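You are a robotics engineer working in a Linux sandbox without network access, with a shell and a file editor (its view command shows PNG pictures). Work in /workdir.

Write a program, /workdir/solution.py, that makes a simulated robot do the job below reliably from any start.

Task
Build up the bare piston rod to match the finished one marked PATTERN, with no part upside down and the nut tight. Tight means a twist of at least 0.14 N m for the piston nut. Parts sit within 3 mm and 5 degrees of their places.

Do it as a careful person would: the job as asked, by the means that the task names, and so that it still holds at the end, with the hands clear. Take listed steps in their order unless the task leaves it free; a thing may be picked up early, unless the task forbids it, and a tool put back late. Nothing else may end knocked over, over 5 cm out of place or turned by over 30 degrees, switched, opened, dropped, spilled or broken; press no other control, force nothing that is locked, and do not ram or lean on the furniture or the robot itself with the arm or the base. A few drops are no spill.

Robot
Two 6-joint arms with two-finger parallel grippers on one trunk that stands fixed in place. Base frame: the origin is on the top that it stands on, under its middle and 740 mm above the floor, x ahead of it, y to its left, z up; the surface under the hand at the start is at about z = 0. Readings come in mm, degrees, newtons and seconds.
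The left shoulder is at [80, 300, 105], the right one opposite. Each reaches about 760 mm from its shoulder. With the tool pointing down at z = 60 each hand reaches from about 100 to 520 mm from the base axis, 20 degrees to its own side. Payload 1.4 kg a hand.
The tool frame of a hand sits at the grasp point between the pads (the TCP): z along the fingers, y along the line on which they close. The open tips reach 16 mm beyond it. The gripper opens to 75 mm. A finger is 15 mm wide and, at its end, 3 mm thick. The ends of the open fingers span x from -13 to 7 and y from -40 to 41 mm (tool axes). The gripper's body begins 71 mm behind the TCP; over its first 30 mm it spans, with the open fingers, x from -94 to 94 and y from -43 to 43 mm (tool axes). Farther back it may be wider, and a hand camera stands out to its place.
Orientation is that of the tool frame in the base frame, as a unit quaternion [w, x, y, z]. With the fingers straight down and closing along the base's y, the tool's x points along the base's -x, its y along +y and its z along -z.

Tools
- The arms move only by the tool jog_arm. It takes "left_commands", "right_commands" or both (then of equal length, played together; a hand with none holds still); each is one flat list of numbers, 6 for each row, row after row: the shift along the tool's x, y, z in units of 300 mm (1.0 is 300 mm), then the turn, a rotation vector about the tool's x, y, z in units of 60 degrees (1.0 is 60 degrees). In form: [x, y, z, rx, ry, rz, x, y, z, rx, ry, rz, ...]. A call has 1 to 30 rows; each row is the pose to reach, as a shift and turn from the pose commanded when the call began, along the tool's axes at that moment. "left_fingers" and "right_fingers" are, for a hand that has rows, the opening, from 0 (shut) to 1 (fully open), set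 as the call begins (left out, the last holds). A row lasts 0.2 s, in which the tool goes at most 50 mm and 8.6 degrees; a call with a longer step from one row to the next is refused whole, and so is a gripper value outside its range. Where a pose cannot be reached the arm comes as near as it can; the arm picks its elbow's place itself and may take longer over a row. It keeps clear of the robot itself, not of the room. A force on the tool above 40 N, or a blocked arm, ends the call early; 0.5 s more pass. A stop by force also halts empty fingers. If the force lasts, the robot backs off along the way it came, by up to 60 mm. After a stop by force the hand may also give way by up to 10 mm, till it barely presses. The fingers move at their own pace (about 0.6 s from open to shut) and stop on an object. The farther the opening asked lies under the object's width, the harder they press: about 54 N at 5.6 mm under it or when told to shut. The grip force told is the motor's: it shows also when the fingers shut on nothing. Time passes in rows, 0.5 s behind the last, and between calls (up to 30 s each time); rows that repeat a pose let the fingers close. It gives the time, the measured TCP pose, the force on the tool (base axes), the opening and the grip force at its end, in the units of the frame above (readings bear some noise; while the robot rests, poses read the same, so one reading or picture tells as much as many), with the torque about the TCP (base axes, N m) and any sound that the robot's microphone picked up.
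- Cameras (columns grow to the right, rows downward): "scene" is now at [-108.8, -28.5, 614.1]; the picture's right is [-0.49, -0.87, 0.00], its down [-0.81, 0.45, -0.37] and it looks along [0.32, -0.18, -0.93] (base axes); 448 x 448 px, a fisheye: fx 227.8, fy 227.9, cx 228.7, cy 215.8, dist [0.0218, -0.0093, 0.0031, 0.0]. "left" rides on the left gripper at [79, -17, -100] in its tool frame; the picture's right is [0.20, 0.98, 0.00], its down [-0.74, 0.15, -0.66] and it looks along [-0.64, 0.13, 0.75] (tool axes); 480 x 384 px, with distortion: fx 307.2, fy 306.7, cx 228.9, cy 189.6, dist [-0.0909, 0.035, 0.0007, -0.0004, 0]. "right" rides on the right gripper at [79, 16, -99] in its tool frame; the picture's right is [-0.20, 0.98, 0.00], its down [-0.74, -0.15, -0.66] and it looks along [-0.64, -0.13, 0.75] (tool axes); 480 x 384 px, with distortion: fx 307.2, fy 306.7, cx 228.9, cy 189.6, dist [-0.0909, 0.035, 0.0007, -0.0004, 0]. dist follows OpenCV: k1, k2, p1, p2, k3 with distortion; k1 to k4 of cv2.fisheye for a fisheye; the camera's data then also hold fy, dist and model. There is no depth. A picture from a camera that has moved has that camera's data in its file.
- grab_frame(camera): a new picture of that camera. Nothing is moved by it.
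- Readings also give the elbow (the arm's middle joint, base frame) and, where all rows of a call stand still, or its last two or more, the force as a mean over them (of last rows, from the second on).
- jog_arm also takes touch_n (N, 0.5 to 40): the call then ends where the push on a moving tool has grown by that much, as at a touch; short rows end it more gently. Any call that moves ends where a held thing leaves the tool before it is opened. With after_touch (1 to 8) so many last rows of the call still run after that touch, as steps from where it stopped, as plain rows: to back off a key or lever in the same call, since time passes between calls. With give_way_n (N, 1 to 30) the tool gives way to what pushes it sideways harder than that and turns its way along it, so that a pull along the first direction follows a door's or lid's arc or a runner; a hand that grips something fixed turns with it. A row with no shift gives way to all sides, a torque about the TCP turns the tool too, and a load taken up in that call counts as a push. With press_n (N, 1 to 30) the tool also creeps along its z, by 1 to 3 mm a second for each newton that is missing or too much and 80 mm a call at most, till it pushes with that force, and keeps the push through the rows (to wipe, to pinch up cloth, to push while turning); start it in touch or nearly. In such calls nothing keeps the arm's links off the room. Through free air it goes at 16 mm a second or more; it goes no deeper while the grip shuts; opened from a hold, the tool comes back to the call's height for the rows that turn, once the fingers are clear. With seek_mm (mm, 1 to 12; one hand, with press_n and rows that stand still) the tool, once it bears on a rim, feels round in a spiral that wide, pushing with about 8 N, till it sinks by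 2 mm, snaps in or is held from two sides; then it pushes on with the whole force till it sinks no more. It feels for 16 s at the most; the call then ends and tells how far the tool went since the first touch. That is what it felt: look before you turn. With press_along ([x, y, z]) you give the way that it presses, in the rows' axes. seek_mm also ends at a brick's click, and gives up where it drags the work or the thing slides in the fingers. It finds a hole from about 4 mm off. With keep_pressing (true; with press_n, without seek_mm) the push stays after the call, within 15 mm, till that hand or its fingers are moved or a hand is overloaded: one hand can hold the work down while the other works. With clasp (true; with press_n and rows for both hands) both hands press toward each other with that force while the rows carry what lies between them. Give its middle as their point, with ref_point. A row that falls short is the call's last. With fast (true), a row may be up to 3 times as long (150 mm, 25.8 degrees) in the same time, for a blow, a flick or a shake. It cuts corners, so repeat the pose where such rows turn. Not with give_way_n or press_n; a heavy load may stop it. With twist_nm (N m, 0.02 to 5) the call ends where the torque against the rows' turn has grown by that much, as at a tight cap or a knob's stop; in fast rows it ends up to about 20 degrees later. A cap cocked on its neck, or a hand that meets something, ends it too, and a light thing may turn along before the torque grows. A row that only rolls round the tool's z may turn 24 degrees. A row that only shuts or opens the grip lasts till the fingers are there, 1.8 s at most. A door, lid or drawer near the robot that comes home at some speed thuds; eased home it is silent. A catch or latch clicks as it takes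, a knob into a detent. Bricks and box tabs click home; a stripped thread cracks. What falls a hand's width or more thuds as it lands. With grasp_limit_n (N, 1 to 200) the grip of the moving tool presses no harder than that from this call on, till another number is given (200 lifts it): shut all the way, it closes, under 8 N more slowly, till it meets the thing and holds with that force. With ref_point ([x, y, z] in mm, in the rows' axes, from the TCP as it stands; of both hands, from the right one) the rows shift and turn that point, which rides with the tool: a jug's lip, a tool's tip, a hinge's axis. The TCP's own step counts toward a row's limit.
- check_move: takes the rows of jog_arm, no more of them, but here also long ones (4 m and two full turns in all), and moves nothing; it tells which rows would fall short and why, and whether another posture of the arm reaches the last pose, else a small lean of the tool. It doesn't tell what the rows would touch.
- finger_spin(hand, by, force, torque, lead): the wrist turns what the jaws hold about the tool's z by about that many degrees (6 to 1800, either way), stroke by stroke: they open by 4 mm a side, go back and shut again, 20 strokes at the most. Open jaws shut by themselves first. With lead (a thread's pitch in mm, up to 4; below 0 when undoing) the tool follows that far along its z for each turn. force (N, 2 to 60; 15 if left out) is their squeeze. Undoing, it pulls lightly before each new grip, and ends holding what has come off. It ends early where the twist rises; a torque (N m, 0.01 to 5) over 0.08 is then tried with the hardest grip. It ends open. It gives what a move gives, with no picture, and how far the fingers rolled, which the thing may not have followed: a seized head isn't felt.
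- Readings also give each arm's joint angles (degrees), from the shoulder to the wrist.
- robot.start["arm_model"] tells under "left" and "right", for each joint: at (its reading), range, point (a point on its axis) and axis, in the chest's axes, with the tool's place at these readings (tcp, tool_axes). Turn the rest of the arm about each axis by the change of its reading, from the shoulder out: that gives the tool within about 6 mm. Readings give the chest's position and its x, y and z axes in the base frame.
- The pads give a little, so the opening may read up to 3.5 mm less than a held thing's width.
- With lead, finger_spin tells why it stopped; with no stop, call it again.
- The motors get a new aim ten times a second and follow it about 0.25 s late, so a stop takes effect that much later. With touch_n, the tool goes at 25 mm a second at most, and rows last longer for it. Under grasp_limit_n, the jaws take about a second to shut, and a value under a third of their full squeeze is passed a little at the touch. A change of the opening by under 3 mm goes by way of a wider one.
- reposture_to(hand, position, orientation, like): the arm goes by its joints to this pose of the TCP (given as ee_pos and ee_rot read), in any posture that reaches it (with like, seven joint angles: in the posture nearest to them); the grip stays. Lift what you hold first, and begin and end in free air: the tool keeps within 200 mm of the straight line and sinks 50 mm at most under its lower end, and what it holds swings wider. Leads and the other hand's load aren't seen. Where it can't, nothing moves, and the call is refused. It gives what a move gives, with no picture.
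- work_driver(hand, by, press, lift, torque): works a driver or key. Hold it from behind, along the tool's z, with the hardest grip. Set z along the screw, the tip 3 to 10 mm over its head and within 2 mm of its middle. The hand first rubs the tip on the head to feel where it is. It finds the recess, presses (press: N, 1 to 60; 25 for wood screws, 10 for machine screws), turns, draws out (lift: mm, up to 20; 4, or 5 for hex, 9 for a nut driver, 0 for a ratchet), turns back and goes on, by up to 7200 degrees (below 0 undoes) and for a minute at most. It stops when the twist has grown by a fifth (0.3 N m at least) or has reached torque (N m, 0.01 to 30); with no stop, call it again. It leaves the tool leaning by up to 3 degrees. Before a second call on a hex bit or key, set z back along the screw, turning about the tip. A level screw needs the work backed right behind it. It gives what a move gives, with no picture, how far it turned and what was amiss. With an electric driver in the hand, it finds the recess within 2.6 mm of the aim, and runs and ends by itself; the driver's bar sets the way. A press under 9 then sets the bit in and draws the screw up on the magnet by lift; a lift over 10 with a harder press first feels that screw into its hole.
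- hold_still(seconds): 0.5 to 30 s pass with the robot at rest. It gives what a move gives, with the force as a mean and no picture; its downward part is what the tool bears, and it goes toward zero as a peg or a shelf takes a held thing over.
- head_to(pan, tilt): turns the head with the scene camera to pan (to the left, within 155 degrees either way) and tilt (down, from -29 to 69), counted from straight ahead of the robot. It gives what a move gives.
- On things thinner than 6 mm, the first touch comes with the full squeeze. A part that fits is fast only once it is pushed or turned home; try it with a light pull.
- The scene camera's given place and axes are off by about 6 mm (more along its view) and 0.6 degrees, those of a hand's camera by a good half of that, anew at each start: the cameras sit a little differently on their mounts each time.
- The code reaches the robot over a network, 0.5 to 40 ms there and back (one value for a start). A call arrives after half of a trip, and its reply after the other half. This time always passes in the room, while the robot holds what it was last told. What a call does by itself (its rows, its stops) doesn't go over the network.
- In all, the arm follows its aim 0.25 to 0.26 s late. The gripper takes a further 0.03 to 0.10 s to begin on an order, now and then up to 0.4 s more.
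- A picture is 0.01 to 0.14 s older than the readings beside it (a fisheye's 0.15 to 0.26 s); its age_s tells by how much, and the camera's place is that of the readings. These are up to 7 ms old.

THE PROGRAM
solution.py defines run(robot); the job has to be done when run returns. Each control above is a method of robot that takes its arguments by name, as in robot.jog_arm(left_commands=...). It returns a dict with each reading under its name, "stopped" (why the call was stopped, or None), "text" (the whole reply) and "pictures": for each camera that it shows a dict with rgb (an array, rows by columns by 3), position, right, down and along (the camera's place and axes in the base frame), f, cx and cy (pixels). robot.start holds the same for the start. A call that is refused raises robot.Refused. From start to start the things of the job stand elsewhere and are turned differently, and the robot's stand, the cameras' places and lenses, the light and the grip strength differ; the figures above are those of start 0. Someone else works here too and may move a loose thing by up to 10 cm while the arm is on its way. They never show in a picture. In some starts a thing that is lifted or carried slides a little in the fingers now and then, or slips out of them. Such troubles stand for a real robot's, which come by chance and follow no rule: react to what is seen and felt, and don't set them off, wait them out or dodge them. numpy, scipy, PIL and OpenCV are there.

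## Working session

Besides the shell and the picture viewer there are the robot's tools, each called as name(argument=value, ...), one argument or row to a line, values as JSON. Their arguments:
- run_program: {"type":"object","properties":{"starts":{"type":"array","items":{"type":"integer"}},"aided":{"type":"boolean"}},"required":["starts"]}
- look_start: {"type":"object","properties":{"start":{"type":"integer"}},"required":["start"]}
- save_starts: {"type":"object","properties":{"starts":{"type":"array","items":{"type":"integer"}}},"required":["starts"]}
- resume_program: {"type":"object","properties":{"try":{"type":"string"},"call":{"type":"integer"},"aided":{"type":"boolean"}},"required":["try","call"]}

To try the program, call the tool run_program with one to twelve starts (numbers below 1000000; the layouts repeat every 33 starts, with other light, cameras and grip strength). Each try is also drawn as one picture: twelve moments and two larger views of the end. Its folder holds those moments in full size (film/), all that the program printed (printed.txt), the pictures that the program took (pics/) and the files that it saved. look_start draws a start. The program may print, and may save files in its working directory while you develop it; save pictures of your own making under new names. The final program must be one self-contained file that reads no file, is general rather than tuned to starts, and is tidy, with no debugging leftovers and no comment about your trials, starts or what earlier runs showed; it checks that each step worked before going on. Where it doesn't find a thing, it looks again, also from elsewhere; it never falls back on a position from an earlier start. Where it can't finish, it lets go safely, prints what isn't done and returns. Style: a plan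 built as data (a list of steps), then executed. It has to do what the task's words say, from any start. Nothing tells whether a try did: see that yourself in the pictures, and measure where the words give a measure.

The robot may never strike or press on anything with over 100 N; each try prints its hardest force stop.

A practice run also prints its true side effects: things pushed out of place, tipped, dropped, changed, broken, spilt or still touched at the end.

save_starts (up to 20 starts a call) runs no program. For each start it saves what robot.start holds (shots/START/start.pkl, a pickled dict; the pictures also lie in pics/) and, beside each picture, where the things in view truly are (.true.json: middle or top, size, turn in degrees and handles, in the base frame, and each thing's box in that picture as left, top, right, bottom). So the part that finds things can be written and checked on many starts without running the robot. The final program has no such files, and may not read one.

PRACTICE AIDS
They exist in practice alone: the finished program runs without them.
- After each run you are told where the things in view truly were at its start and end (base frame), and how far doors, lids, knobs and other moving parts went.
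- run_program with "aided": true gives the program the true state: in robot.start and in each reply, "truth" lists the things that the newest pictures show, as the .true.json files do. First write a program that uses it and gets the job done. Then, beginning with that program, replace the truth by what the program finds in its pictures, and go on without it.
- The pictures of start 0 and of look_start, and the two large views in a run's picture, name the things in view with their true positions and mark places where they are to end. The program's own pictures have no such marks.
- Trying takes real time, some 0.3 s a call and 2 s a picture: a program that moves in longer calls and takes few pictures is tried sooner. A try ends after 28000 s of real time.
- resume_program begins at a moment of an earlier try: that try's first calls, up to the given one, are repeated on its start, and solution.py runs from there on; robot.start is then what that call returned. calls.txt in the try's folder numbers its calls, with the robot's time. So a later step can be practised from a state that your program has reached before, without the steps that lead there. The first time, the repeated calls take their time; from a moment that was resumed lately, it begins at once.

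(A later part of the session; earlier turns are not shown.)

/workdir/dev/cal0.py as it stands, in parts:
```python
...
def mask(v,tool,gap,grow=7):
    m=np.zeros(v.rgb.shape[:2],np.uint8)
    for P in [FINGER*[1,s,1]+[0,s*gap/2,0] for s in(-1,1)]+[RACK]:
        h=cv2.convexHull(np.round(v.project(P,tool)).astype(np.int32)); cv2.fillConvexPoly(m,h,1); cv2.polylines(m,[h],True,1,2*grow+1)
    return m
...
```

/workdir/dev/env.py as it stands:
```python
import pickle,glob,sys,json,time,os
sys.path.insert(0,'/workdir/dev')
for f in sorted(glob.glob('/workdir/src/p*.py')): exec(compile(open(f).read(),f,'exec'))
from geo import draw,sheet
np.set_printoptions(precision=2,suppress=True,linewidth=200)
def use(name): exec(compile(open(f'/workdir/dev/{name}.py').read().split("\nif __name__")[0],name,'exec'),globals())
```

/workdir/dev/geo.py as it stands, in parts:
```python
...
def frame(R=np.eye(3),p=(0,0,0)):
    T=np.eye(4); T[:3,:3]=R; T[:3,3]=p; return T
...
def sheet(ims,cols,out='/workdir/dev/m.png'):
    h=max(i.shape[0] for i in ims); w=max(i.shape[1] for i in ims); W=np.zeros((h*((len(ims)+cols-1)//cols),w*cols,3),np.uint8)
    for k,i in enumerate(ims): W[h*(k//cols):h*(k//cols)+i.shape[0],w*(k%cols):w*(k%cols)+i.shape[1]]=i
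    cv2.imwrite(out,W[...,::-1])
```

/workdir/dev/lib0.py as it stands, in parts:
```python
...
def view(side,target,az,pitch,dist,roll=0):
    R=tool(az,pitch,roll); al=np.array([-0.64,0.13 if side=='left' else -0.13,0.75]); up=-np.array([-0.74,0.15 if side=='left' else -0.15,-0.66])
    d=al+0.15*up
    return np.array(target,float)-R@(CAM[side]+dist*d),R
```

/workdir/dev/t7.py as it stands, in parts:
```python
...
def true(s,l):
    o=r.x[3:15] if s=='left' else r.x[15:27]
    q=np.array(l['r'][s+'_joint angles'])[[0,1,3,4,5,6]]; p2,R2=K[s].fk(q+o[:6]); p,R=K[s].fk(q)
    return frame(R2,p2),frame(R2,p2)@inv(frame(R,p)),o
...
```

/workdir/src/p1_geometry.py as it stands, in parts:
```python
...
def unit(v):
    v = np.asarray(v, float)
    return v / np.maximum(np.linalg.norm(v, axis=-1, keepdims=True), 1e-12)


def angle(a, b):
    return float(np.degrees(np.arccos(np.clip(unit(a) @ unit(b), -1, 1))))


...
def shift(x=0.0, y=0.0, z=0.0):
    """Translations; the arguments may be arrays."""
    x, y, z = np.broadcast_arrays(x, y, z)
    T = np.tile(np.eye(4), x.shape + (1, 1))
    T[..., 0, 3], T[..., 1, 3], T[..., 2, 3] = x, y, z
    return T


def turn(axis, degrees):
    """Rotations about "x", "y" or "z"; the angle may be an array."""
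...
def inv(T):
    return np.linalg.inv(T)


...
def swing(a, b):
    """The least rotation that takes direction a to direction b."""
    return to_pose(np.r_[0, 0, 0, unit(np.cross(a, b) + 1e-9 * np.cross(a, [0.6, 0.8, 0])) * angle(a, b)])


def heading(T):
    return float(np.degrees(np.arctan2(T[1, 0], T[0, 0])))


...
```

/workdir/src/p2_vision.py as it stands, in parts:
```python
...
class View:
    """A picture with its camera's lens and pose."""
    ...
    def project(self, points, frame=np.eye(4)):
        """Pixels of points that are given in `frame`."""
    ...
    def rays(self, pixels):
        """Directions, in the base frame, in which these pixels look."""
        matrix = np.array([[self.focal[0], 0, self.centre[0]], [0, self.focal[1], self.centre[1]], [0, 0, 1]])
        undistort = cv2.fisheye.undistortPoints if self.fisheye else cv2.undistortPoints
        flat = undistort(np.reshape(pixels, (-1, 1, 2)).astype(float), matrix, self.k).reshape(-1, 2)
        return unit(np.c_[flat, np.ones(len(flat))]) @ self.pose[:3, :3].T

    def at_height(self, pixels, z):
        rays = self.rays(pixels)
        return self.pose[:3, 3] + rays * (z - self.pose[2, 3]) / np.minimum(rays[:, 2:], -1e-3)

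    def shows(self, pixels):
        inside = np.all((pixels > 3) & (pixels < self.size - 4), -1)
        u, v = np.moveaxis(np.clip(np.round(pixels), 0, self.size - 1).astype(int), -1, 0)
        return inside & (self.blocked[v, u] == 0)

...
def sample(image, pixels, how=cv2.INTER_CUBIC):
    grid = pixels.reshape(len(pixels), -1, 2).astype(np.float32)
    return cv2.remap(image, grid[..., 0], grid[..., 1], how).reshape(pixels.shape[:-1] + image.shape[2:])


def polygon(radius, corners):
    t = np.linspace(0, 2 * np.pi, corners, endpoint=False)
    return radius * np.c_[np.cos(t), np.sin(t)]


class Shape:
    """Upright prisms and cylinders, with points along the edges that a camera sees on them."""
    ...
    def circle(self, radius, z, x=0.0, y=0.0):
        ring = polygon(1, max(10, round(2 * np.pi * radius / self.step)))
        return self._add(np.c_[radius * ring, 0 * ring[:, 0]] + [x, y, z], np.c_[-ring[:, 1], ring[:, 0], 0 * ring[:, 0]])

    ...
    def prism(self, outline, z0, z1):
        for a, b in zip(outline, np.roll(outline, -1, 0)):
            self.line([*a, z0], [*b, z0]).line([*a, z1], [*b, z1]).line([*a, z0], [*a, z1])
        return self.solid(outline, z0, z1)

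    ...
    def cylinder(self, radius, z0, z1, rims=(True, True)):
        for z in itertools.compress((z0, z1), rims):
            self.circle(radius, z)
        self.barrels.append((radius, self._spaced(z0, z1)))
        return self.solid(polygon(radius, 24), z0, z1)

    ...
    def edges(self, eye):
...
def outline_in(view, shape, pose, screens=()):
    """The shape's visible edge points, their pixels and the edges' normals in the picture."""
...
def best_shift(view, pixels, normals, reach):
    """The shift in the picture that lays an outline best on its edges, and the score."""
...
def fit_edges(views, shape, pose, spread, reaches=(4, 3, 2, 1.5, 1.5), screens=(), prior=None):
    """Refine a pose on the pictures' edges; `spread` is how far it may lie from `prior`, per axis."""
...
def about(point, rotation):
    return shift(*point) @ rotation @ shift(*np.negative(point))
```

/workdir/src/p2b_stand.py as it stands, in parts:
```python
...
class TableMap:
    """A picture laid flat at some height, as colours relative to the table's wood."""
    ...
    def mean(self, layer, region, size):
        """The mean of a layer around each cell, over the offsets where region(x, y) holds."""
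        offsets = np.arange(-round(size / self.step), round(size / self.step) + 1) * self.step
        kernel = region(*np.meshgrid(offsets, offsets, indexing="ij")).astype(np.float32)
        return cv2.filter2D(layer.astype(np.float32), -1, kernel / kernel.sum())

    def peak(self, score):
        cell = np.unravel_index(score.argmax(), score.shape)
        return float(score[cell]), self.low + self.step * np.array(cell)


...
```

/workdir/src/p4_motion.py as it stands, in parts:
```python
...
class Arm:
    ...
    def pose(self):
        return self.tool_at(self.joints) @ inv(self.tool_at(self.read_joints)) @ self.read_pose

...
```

View /workdir/dev/m.png

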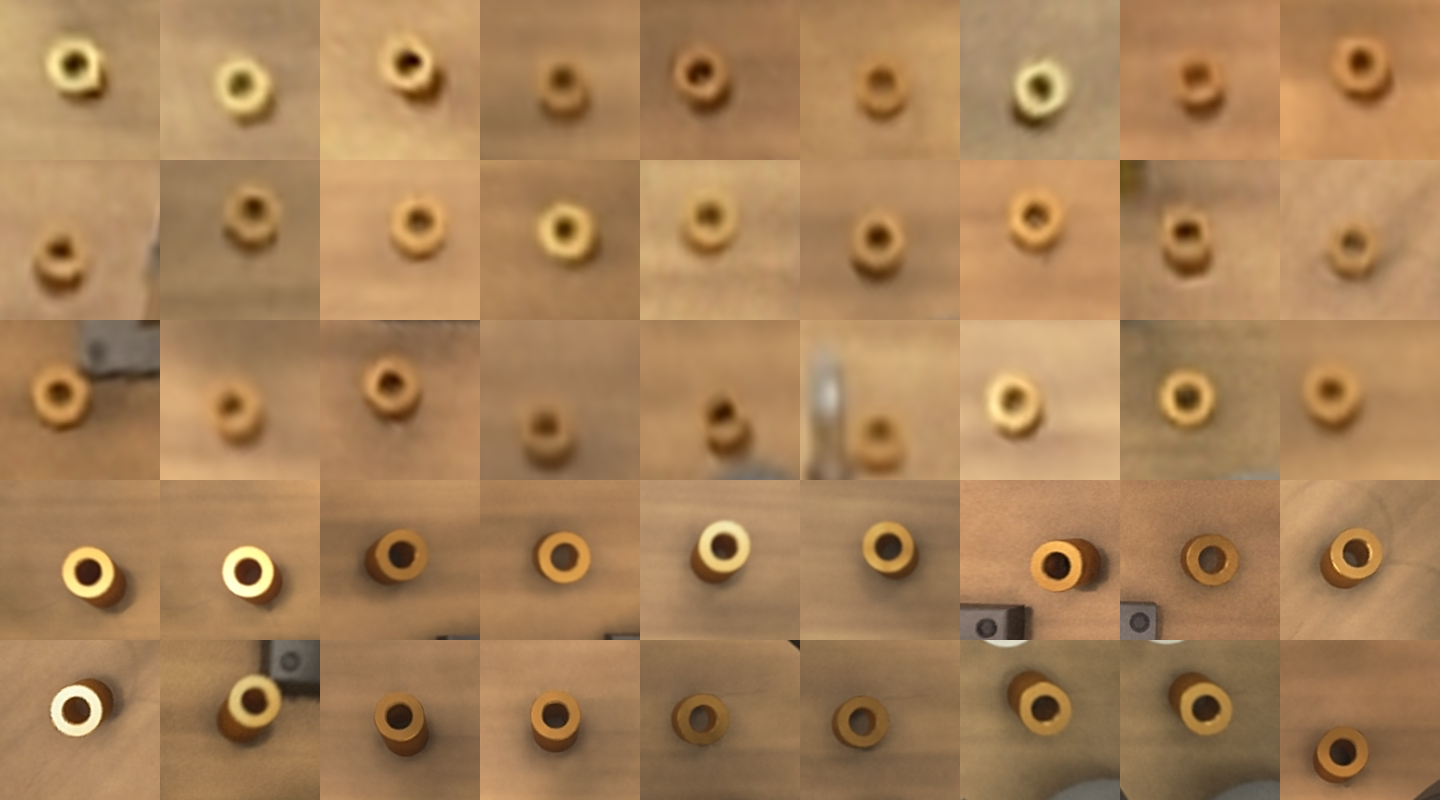

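```bash
cd /workdir && cat > dev/t24.py <<'EOF'
exec(open('/workdir/dev/env.py').read()); use('cal0')
PARTS={'cylinder gland':(27,36,12.5,1),'stop tube':(17,30,10.6,1),'banded piston':(23,26,7,1),'cushion ring':(12.8,12,6.9,-1),'piston nut':(10.2,18,5.9,1)}
def votes(m,layers,radius,soft,order=1):
    g=0; 
    o=np.arange(-round((radius+4)/m.step),round((radius+4)/m.step)+1)*m.step; z=o[:,None]+1j*o; 
    k=np.exp(-((abs(z)-radius)/1.5)**2); k=k/k.sum()*np.exp(1j*order*np.angle(z)); size=0
    for layer in layers:
        gx,gy=np.gradient(cv2.GaussianBlur(layer.astype(np.float32),(0,0),0.7),m.step); s=(gx+1j*gy)**order; g=g+s; size=size+abs(s)
    g=g/(size+soft**order)*m.shown
    return sum(cv2.filter2D(np.float32(f(g)),-1,np.float32(f(k))) for f in(np.real,np.imag)).clip(0)
def scores(v,n):
    R,h,b,sg=PARTS[n]; m=TableMap(v,h,(-120,-700),(640,520))
    face=m.mean(m.grey*(m.light<.3),lambda x,y:(np.hypot(x,y)>b+1)&(np.hypot(x,y)<R-1),R)
    bore=votes(m,[m.light],b,.02)
    if sg>0: return m,np.sqrt(votes(m,[-m.grey],R,.02)*bore)
    return m,(votes(m,[m.light,m.grey],R,.015,2)*bore**2)**(1/3)*np.clip((.45-face)/.3,0,1)
def assign(v):
    c=[]
    for n in PARTS:
        m,s=scores(v,n); 
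        for i,j in np.argwhere((s==cv2.dilate(s,np.ones((11,11))))&(s>.35)): c.append((s[i,j],n,m.low+m.step*np.array([i,j])))
    c.sort(key=lambda c:-c[0]); out=[]
    for s,n,p in c:
        px=v.project(np.r_[p,PARTS[n][1]]); 
        if all(np.linalg.norm(v.at_height(px,PARTS[n2][1])[0,:2]-p2)>max(PARTS[n][0],PARTS[n2][0])+3 for s2,n2,p2 in out): out.append((s,n,p))
    return out
def test(items):
    res={n:[] for n in PARTS}
    for name,v,truth in items:
        out=assign(v)
        for n in PARTS:
            t=[t for t in truth if t['name']==n]
            if not t: continue
            c=np.array(t[0]['centre'][:2]); 
            if not v.shows(v.project(np.r_[c,PARTS[n][1]]+np.c_[polygon(PARTS[n][0]+12,8),np.zeros(8)])).all() or np.linalg.norm(v.pose[:3,3]-t[0]['centre'])>(900 if v.fisheye else 420): continue
            tr=[s for s,n2,p in out if n2==n and np.linalg.norm(p-c)<35]; fa=[(s,p) for s,n2,p in out if n2==n and np.linalg.norm(p-c)>=35]
            res[n].append((max(tr+[0]),fa[0][0] if fa else 0,name,fa[0][1].round() if fa else None,[n2 for s,n2,p in out if np.linalg.norm(p-c)<35]))
    for n,r in res.items():
        a=np.array([x[:2] for x in r]); print(n,len(r),'true',np.percentile(a[:,0],[0,10,50]),'false',np.percentile(a[:,1],[50,90,100]),[(x[2],round(float(x[0]),2),round(float(x[1]),2),x[3],x[4] if x[0]==0 else '') for x in r if x[0]<x[1]+.03][:8])
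items=[]
for k in range(33):
    st=pickle.load(open(f'shots/{k}/start.pkl','rb')); tf=glob.glob(f'shots/{k}/pics/*scene.true.json')
    tr=json.load(open(tf[0])) if tf else []
    if isinstance(tr,dict): tr=tr.get('things',tr.get('truth',[]))
    items.append((k,View(st['pictures']['scene']),tr))
for f in sorted(glob.glob('runs/008*/log.pkl')):
    l=pickle.load(open(f,'rb'))['log'][1]; items.append((f[14:-8]+'p',View(l['pic']),l['truth']))
t=time.time(); test(items); print(time.time()-t)
def hand():
    for o in pickle.load(open('dev/views.pkl','rb'))[::2]:
        if o['truth']:
            v=View(o['pic'],o['tool']@o['M']); v.blocked=mask(v,o['tool'],75,7); yield (o['f'][14:-8]+':'+str(o['i']),v,o['truth'])
test(hand())
EOF
python dev/t24.py
```

```text
cylinder gland 38 true [0.   0.8  0.83] false [0.4  0.47 0.51] [(28, 0.0, 0.38, array([570., 432.]), ['banded piston', 'cushion ring', 'cushion ring'])]
stop tube 38 true [0.   0.59 0.78] false [0.4  0.46 0.49] [(2, 0.45, 0.43, array([-24.,  24.]), ''), (4, 0.0, 0.4, array([ 36., 264.]), ['banded piston', 'banded piston']), (13, 0.44, 0.45, array([562.,  38.]), ''), ('18p', 0.0, 0.37, array([506.,  24.]), [])]
banded piston 37 true [0.   0.68 0.79] false [0.45 0.62 0.77] [(2, 0.76, 0.77, array([ 358., -202.]), ''), (19, 0.0, 0.41, array([514.,   2.]), []), (21, 0.0, 0.51, array([594.,  50.]), [])]
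cushion ring 36 true [0.63 0.69 0.73] false [0.58 0.62 0.66] []
piston nut 30 true [0.61 0.66 0.74] false [0.55 0.59 0.61] []
20.25167489051819
cylinder gland 20 true [0.   0.   0.78] false [0.   0.   0.45] [('23:35', 0.0, 0.0, None, ['banded piston']), ('28:26', 0.0, 0.0, None, ['banded piston', 'piston nut', 'cushion ring']), ('31:27', 0.0, 0.45, array([120., 158.]), []), ('5:22', 0.0, 0.0, None, [])]
stop tube 51 true [0.   0.77 0.84] false [0.42 0.57 0.76] [('21:20', 0.0, 0.73, array([144.,  26.]), ['piston nut']), ('21:26', 0.49, 0.51, array([430.,  90.]), ''), ('23:35', 0.0, 0.41, array([306.,  62.]), ['piston nut', 'piston nut']), ('28:30', 0.75, 0.76, array([438., 210.]), ''), ('31:25', 0.46, 0.48, array([100., 128.]), '')]
banded piston 47 true [0.   0.71 0.81] false [0.39 0.52 0.68] [('24:18', 0.0, 0.47, array([414., -68.]), ['cushion ring', 'piston nut'])]
cushion ring 48 true [0.   0.67 0.84] false [0.43 0.55 0.57] [('21:10', 0.0, 0.41, array([320., -48.]), []), ('24:32', 0.0, 0.42, array([224., 132.]), ['piston nut', 'piston nut']), ('28:4', 0.0, 0.41, array([ 404., -204.]), []), ('28:30', 0.0, 0.36, array([368.,  88.]), [])]
piston nut 29 true [0.72 0.79 0.83] false [0.57 0.63 0.65] []
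```

```bash
cd /workdir && cat > dev/t25.py <<'EOF'
exec(open('/workdir/dev/t24.py').read().split('t=time.time()')[0])
hand={o['f'][14:-8]+':'+str(o['i']):o for o in pickle.load(open('dev/views.pkl','rb'))}
I={k:(v,t) for k,v,t in items}
ims=[]
for k,n in [(28,'gland'),(2,'tube'),(4,'tube'),(13,'tube'),('18p','tube'),(19,'piston'),(21,'piston'),('23:35','gland'),('28:26','gland'),('31:27','gland'),('5:22','gland'),('21:20','tube'),('21:26','tube'),('28:30','tube'),('24:18','piston'),('21:10','ring'),('24:32','ring'),('28:4','ring')]:
    if k in hand: o=hand[k]; v=View(o['pic'],o['tool']@o['M']); tr=o['truth']
    else: v,tr=I[k]
    t=[t for t in tr if t['name'].endswith(n)][0]
    c=t['centre']; x,y=np.meshgrid(np.arange(-60,60,.6),np.arange(-60,60,.6),indexing='ij')
    im=sample(v.rgb,v.project(np.dstack([c[0]-x,c[1]-y,t['size'][2]+0*x]))); cv2.putText(im,f'{k} {n}',(3,14),0,.5,(255,0,0)); ims.append(im)
sheet(ims,6)
EOF
python dev/t25.py
```

```text
(no output)
```

View /workdir/dev/m.png

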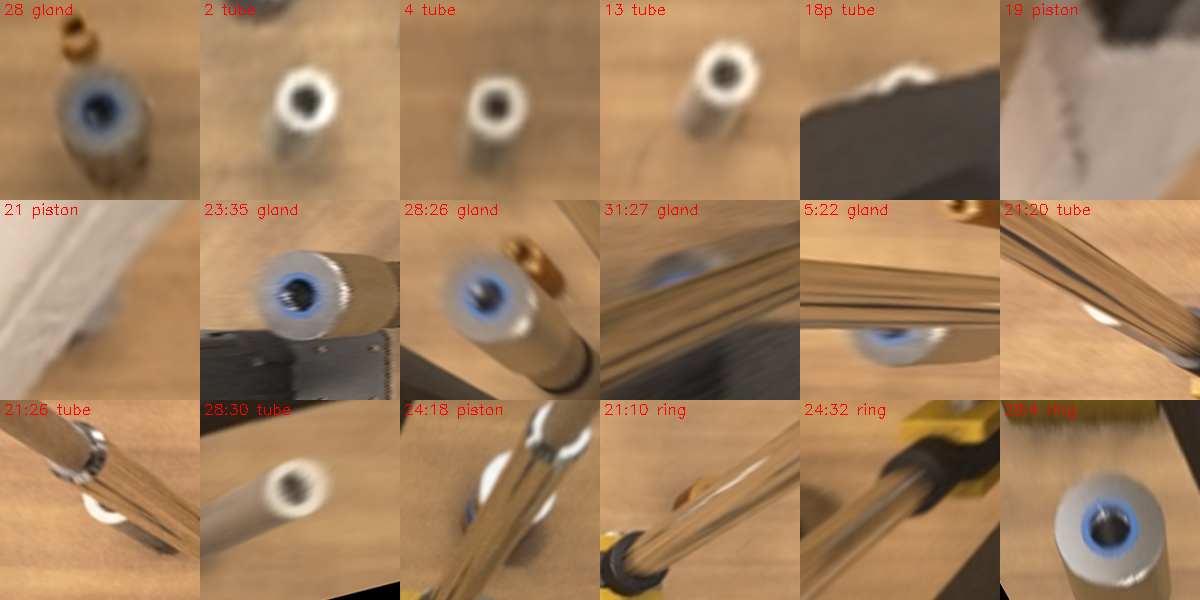

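```bash
cd /workdir && python -c "
import pickle
L=pickle.load(open('runs/008_start5/log.pkl','rb'))
print(L['log'][5]['r']); print(L['start'].keys()); print({k:v for k,v in L['log'][5]['pic'].items() if k!='rgb'})
"; ls runs/008_start5; head -c 1500 runs/008_start5/calls.txt; cat dev/t12.py
```

```text
{'stopped': None, 'clock': 16.2, 'left_ee_pos': [294.6, 25.6, 119.4], 'left_ee_rot': [0.175, 0.891, 0.317, -0.275], 'left_force': [-0.1, -0.6, 0.7], 'left_torque': [0.03, 0.01, 0.0], 'left_finger_gap': 75.0, 'left_grasp_force': 0.1, 'left_joint angles': [38.5, 15.7, 0.0, 90.0, 73.9, 52.0, -102.2], 'left_elbow': [132.0, 243.0, 359.1], 'right_ee_pos': [229.2, -419.4, 249.8], 'right_ee_rot': [0.286, 0.285, 0.911, -0.09], 'right_force': [-0.5, -0.1, -0.1], 'right_torque': [-0.04, -0.04, -0.01], 'right_finger_gap': 75.0, 'right_grasp_force': 0.0, 'right_joint angles': [-35.3, -28.7, 0.0, 100.0, 73.9, 89.8, -0.5], 'right_elbow': [-26.9, -237.8, 336.9], "left joints allow a turn about the tool's z of": [10.0, -230.0], 'chest position': [0.1, 0.2, 104.8], 'chest axes': [[1.0, 0.0, 0.0], [0.0, 1.0, 0.0], [0.0, 0.0, 1.0]], 'head pan, tilt': [0.0, 62.0]}
dict_keys(['stopped', 'text', 'clock', 'left_ee_pos', 'left_ee_rot', 'left_force', 'left_torque', 'left_finger_gap', 'left_grasp_force', 'left_joint angles', 'left_elbow', 'right_ee_pos', 'right_ee_rot', 'right_force', 'right_torque', 'right_finger_gap', 'right_grasp_force', 'right_joint angles', 'right_elbow', 'chest position', 'chest axes', 'head pan, tilt', 'truth', 'pictures', 'arm_model'])
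{'position': array([372.1, 123.7, 148.6]), 'right': array([ 0.7777, -0.6284,  0.0122]), 'down': array([-0.1287, -0.1402,  0.9817]), 'along': array([-0.6153, -0.7652, -0.1899]), 'f': 307.2, 'cx': 228.9, 'cy': 189.6, 'fy': 306.7, 'dist': array([-0.0909,  0.035 ,  0.0007, -0.0004,  0.    ]), 'model': 'radial', 'age_s': 0.038}
calls.txt
film
film.png
log.pkl
pics
printed.txt
solution.py
1 1.3 s head_to
2 1.3 s grab_frame
3 4.4 s jog_arm
4 6.7 s jog_arm
5 6.7 s grab_frame
6 10.5 s jog_arm
7 10.5 s grab_frame
8 12.2 s jog_arm
9 12.2 s grab_frame
10 14.3 s jog_arm
11 14.3 s grab_frame
12 16.2 s jog_arm
13 16.2 s grab_frame
14 18.4 s jog_arm
15 18.4 s grab_frame
16 20.5 s jog_arm
17 20.5 s grab_frame
18 23.3 s jog_arm
19 23.3 s grab_frame
20 25.8 s jog_arm
21 25.8 s grab_frame
22 28.0 s jog_arm
23 28.0 s grab_frame
24 29.4 s jog_arm
25 29.4 s grab_frame
26 30.8 s jog_arm
27 30.8 s grab_frame
28 32.3 s jog_arm
29 32.3 s grab_frame
30 33.8 s jog_arm
31 33.8 s grab_frame
32 37.2 s jog_arm
33 37.2 s grab_frame
34 39.5 s jog_arm
35 39.5 s grab_frame
36 41.7 s jog_arm
37 41.7 s grab_frame
38 43.3 s jog_arm
39 43.3 s grab_frame
40 47.8 s jog_arm
41 50.2 s jog_arm
42 50.2 s grab_frame
43 53.9 s jog_arm
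44 53.9 s grab_frame
45 60.6 s jog_arm
46 62.9 s jog_arm
47 62.9 s grab_frame
48 64.6 s jog_arm
49 64.6 s grab_frame
50 66.6 s jog_arm
51 66.6 s grab_frame
52 68.1 s jog_arm
53 68.1 s grab_frame
54 70.3 s jog_arm
55 70.3 s grab_frame
56 71.6 s jog_arm
57 71.6 s grab_frame
58 73.6 s jog_arm
59 73.6 s grab_frame
60 75.3 s jog_arm
61 75.3 s grab_frame
62 77.7 s jog_arm
63 77.7 s grab_frame
64 79.2 s jog_arm
65 79.2 s grab_frame
66 80.2 s jog_arm
67 80.2 s grab_frame
68 82.5 s jog_arm
69 82.5 s grab_frame
70 84.3 s jog_arm
71 84.3 s grab_frame
72 85.7 s jog_arm
73 85.7 s grab_frame
74 87.0 s jog_arm
75 87.0 s grab_frame
76 88.8 s jog_arm
77 88.8 s grab_frame
78 91.9 s jog_armexec(open('/workdir/dev/env.py').read())
import os
if not os.path.exists('dev/stands.pkl'):
    S={}
    for k in range(33):
        st=pickle.load(open(f'shots/{k}/start.pkl','rb')); v=View(st['pictures']['scene']); a,b=find_stands(v); S[k]=(a,b)
    pickle.dump(S,open('dev/stands.pkl','wb'))
S=pickle.load(open('dev/stands.pkl','rb'))
lim=np.array([[-148,173],[-88,118],[2,175],[-88,88],[2,178],[-118,118]]).T
def slack(q): return np.nan_to_num(np.minimum(q-lim[0],lim[1]-q),nan=-90).min(-1)
az=np.arange(-180,180,2.)
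for k in range(33):
    a=S[k][0]; s=f'{k:2d} {a[0,3]:4.0f} {a[1,3]:4.0f} |'
    for sign in(1,-1):
        for p in(-25,-30,-35,-45,-60):
            best=[]
            for z in (80,160,228):
                T=shift(a[0,3],a[1,3],z)@aim(az,p); sl=slack(joint_angles(sign,T)); best.append(sl.max())
            s+=f' {min(best):4.0f}'
        s+=' |'
    print(s)
```

```bash
cd /workdir
cat >> src/p2_vision.py <<'EOF'
def search(view, shape, pose, reach, rolls=(0,), depths=(0,), screens=()):
    """Turn a pose about the camera till the shape's outline lies best on the picture's edges."""
    best, camera = (-1.0, pose), view.pose
    for roll, depth in itertools.product(rolls, depths):
        moved = camera @ shift(z=depth) @ turn("z", roll) @ inv(camera) @ pose
        _, pixels, normals = outline_in(view, shape, moved, screens)
        if len(pixels):
            offset, score = best_shift(view, pixels, normals, reach)
            if score > best[0]:
                best = score, about(camera[:3, 3], swing(*view.rays(pixels.mean(0) + [[0, 0], offset]))) @ moved
    return best[1]


EOF
cat > src/p2c_parts.py <<'EOF'
# ------------------------------------------------------------------- the parts

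@dataclass(eq=False)
class Part:
    """A part with a bore. Its frame lies in its middle, with z up as it sits on the rod."""
    name: str
    radius: float
    width: float                # where the fingers take it to the rod
    height: float
    hole: float                 # radius of the dark spot that it shows from above
    seat: float                 # height of its middle on the finished rod
    shape: Shape
    flats: bool = False

    def block(self, pose):
        lean = np.hypot(*pose[:2, 2])
        half = lean * self.height / 2 * (lean > 0.3)
        along = shift(*pose[:3, 3]) @ turn("z", heading(pose[:, [2]]))
        return block(along, half=(half, 0), radius=self.radius, z=(0, 2 * pose[2, 3]))

    def balls(self):
        """Balls that cover the part, in its own frame."""
        size = min(6.0, self.height / 2)
        rim = polygon(self.radius - size * 0.8, 4 + int(self.radius / 4))
        return np.array([(x, y, z, size * 1.2) for x, y in rim for z in {size - self.height / 2, self.height / 2 - size}])


def bored(shape, bore, height):
    return shape.circle(bore, height / 2).circle(bore, -height / 2)


GLAND = Part("gland", 27.0, 46.0, 36.0, 12.5, 70.0,
             bored(Shape(2).cylinder(27, -18, -4).cylinder(23, -4, 18, (False, True)).circle(14, -18), 10.2, 36))
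TUBE = Part("stop tube", 17.0, 34.0, 30.0, 10.6, 103.0, bored(Shape(2).cylinder(17, -15, 15), 10.6, 30))
PISTON = Part("piston", 23.0, 46.0, 26.0, 7.0, 155.0,
              bored(Shape(2).cylinder(23, -13, 13).circle(23, -4).circle(23, 4), 6.9, 26))
RING = Part("cushion ring", 12.8, 25.6, 12.0, 6.9, 174.0, bored(Shape(1.5).cylinder(12.8, -6, 6), 6.85, 12))
NUT = Part("nut", 10.9, 19.0, 18.0, 5.9, 189.0, bored(Shape(1.2).prism(polygon(10.9, 6), -9, 9), 5.9, 18), flats=True)
PARTS = (GLAND, TUBE, PISTON, RING, NUT)


def sightings(view):
    """Where a picture seems to show parts standing on the table: (score, part, top's middle), best first."""
    corners = view.at_height(np.array([[0, 0], [0, 1], [1, 0], [1, 1]]) * view.size, 0)[:, :2]
    low, high = np.array([(-120, -720), (680, 520)])
    if not view.fisheye:
        low, high = np.maximum(low, corners.min(0) - 40), np.minimum(high, corners.max(0) + 40)
    found = []
    for part in PARTS if np.all(high - low > 80) else ():
        table = TableMap(view, part.height, low, high)
        radius = part.radius * (0.94 if part.flats else 1)
        hole = table.roundness([table.light], part.hole)
        if part is RING:
            face = table.mean(table.grey * (table.light < 0.3), lambda x, y: np.abs(np.hypot(x, y) - 10) < 2, radius)
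            score = np.cbrt(table.roundness([table.light, table.grey], radius, 2) * hole ** 2) * np.clip(1.5 - face / 0.3, 0, 1)
        else:
            score = np.sqrt(table.roundness([-table.grey], radius) * hole)
        for cell in np.argwhere((score == cv2.dilate(score, np.ones((11, 11)))) & (score > 0.42)):
            found.append((float(score[tuple(cell)]), part, np.r_[table.low + table.step * cell, part.height]))
    return sorted(found, key=lambda sighting: -sighting[0])


def standing(view, part, top, screens=()):
    """The best fit of a part that stands on the table with its top about there."""
    pose = shift(*top[:2], part.height / 2)
    starts = [pose @ turn("z", a) for a in (0, 20, 40)] if part.flats else [pose]
    if part is GLAND:
        starts.append(pose @ turn("x", 180))
    spread = (5, 5, 2, 0.4, 0.4, 15 if part.flats else 0.01)
    return max((fit_edges([view], part.shape, start, spread, (3, 2, 1.5, 1.5), screens) for start in starts),
               key=lambda fit: fit.quality)


EOF
python - <<'EOF'
s=open('/workdir/src/p2b_stand.py').read()
s=s.replace('''    def peak(self, score):''','''    def roundness(self, layers, radius, order=1):
        """How well a circle around each cell follows a rise outward in the layers (order 2: a rise or a fall)."""
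        offsets = np.arange(-round((radius + 4) / self.step), round((radius + 4) / self.step) + 1) * self.step
        spoke = offsets[:, None] + 1j * offsets
        kernel = np.exp(-((abs(spoke) - radius) / 1.5) ** 2)
        kernel = kernel / kernel.sum() * np.exp(1j * order * np.angle(spoke))
        slopes = [np.gradient(cv2.GaussianBlur(np.float32(layer), (0, 0), 0.7), self.step) for layer in layers]
        slopes = np.array([(gx + 1j * gy) ** order for gx, gy in slopes])
        votes = slopes.sum(0) / (abs(slopes).sum(0) + (0.02 if order == 1 else 0.015 ** 2)) * self.shown
        return sum(cv2.filter2D(np.float32(f(votes)), -1, np.float32(f(kernel))) for f in (np.real, np.imag)).clip(0)

    def peak(self, score):''')
open('/workdir/src/p2b_stand.py','w').write(s)
EOF
cat > dev/t26.py <<'EOF'
exec(open('/workdir/dev/env.py').read()); use('cal0')
N={'cylinder gland':GLAND,'stop tube':TUBE,'banded piston':PISTON,'cushion ring':RING,'piston nut':NUT}
rows=[];t0=time.time()
for o in pickle.load(open('dev/views.pkl','rb')):
    if not o['truth']: continue
    v=View(o['pic'],o['tool']@o['M']); v.blocked=mask(v,o['tool'],75,7)
    for s,p,top in sightings(v):
        d=v.pose[:3,3]-top
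        if np.linalg.norm(d)>330 or unit(d)[2]<.6: continue
        f=standing(v,p,top); tr=[N[t['name']] for t in o['truth'] if np.linalg.norm(np.array(t['centre'][:2])-top[:2])<22]
        rows.append((p.name,tr[0].name if tr else '-',s,f.quality,f.seen,f.pose[2,2],o['f'][14:-8]+':'+str(o['i'])))
print(time.time()-t0)
pickle.dump(rows,open('dev/t26.pkl','wb'))
for p in PARTS:
    for t in [q.name for q in PARTS]+['-']:
        a=np.array([r[2:6] for r in rows if r[0]==p.name and r[1]==t and r[4]>.8])
        if len(a): print(p.name.ljust(13),t.ljust(13),len(a),'vote',np.percentile(a[:,0],[0,5,50,95,100]),'q',np.percentile(a[:,1],[0,5,50,95,100]),'prod',np.percentile(a[:,1]*a[:,0],[0,5,50,95,100]),(a[:,3]<0).mean().round(2))
EOF
python dev/t26.py
```

```text
104.8313410282135
gland         gland         25 vote [0.71 0.78 0.86 0.88 0.89] q [0.72 0.78 0.83 0.88 0.91] prod [0.51 0.64 0.71 0.74 0.76] 1.0
gland         piston        3 vote [0.42 0.42 0.43 0.45 0.45] q [0.14 0.14 0.16 0.2  0.21] prod [0.06 0.06 0.07 0.09 0.09] 0.33
gland         -             1 vote [0.49 0.49 0.49 0.49 0.49] q [0.12 0.12 0.12 0.12 0.12] prod [0.06 0.06 0.06 0.06 0.06] 1.0
stop tube     gland         25 vote [0.57 0.59 0.7  0.75 0.76] q [0.18 0.18 0.24 0.27 0.3 ] prod [0.1  0.12 0.17 0.19 0.22] 0.0
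stop tube     stop tube     42 vote [0.72 0.82 0.84 0.86 0.87] q [0.76 0.78 0.85 0.89 0.91] prod [0.58 0.64 0.72 0.76 0.77] 0.0
stop tube     piston        20 vote [0.42 0.42 0.43 0.46 0.47] q [0.15 0.15 0.19 0.28 0.28] prod [0.07 0.07 0.09 0.13 0.13] 0.0
stop tube     nut           1 vote [0.43 0.43 0.43 0.43 0.43] q [0.08 0.08 0.08 0.08 0.08] prod [0.03 0.03 0.03 0.03 0.03] 0.0
stop tube     -             13 vote [0.43 0.43 0.45 0.49 0.52] q [0.07 0.09 0.15 0.25 0.32] prod [0.03 0.04 0.07 0.11 0.14] 0.0
piston        gland         31 vote [0.48 0.5  0.58 0.64 0.68] q [0.1  0.12 0.19 0.23 0.28] prod [0.05 0.07 0.11 0.14 0.16] 0.0
piston        stop tube     37 vote [0.45 0.51 0.56 0.64 0.66] q [0.07 0.09 0.13 0.17 0.21] prod [0.05 0.05 0.07 0.09 0.13] 0.0
piston        piston        30 vote [0.75 0.78 0.85 0.88 0.89] q [0.47 0.5  0.59 0.71 0.72] prod [0.41 0.42 0.5  0.6  0.62] 0.0
piston        -             8 vote [0.42 0.42 0.44 0.55 0.58] q [0.11 0.12 0.15 0.19 0.21] prod [0.06 0.06 0.07 0.09 0.09] 0.0
cushion ring  gland         3 vote [0.43 0.43 0.46 0.47 0.47] q [0.07 0.07 0.11 0.12 0.12] prod [0.03 0.03 0.05 0.05 0.06] 0.0
cushion ring  stop tube     7 vote [0.42 0.42 0.45 0.47 0.48] q [0.15 0.16 0.21 0.28 0.3 ] prod [0.06 0.07 0.09 0.12 0.13] 0.0
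cushion ring  piston        11 vote [0.5  0.52 0.58 0.65 0.66] q [0.1  0.12 0.19 0.26 0.28] prod [0.07 0.07 0.11 0.15 0.15] 0.0
cushion ring  cushion ring  66 vote [0.42 0.46 0.87 0.91 0.92] q [0.12 0.14 0.91 0.97 0.98] prod [0.06 0.07 0.78 0.87 0.88] 0.0
cushion ring  nut           32 vote [0.42 0.43 0.54 0.65 0.67] q [0.1  0.1  0.2  0.31 0.4 ] prod [0.05 0.05 0.1  0.2  0.24] 0.0
cushion ring  -             42 vote [0.42 0.43 0.46 0.57 0.58] q [0.05 0.07 0.15 0.31 0.35] prod [0.02 0.03 0.07 0.18 0.2 ] 0.0
nut           gland         2 vote [0.42 0.42 0.43 0.43 0.43] q [0.09 0.1  0.13 0.16 0.17] prod [0.04 0.04 0.05 0.07 0.07] 0.0
nut           stop tube     3 vote [0.45 0.45 0.45 0.49 0.5 ] q [0.09 0.09 0.11 0.25 0.27] prod [0.04 0.04 0.06 0.11 0.12] 0.0
nut           piston        2 vote [0.47 0.47 0.47 0.47 0.47] q [0.17 0.17 0.17 0.17 0.17] prod [0.08 0.08 0.08 0.08 0.08] 0.0
nut           cushion ring  8 vote [0.44 0.47 0.6  0.68 0.69] q [0.19 0.2  0.26 0.34 0.35] prod [0.1  0.11 0.16 0.21 0.22] 0.0
nut           nut           42 vote [0.76 0.8  0.84 0.86 0.87] q [0.56 0.62 0.72 0.83 0.83] prod [0.42 0.51 0.6  0.7  0.72] 0.0
nut           -             490 vote [0.42 0.43 0.52 0.6  0.72] q [0.1  0.15 0.23 0.4  0.5 ] prod [0.05 0.07 0.12 0.23 0.33] 0.0
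```

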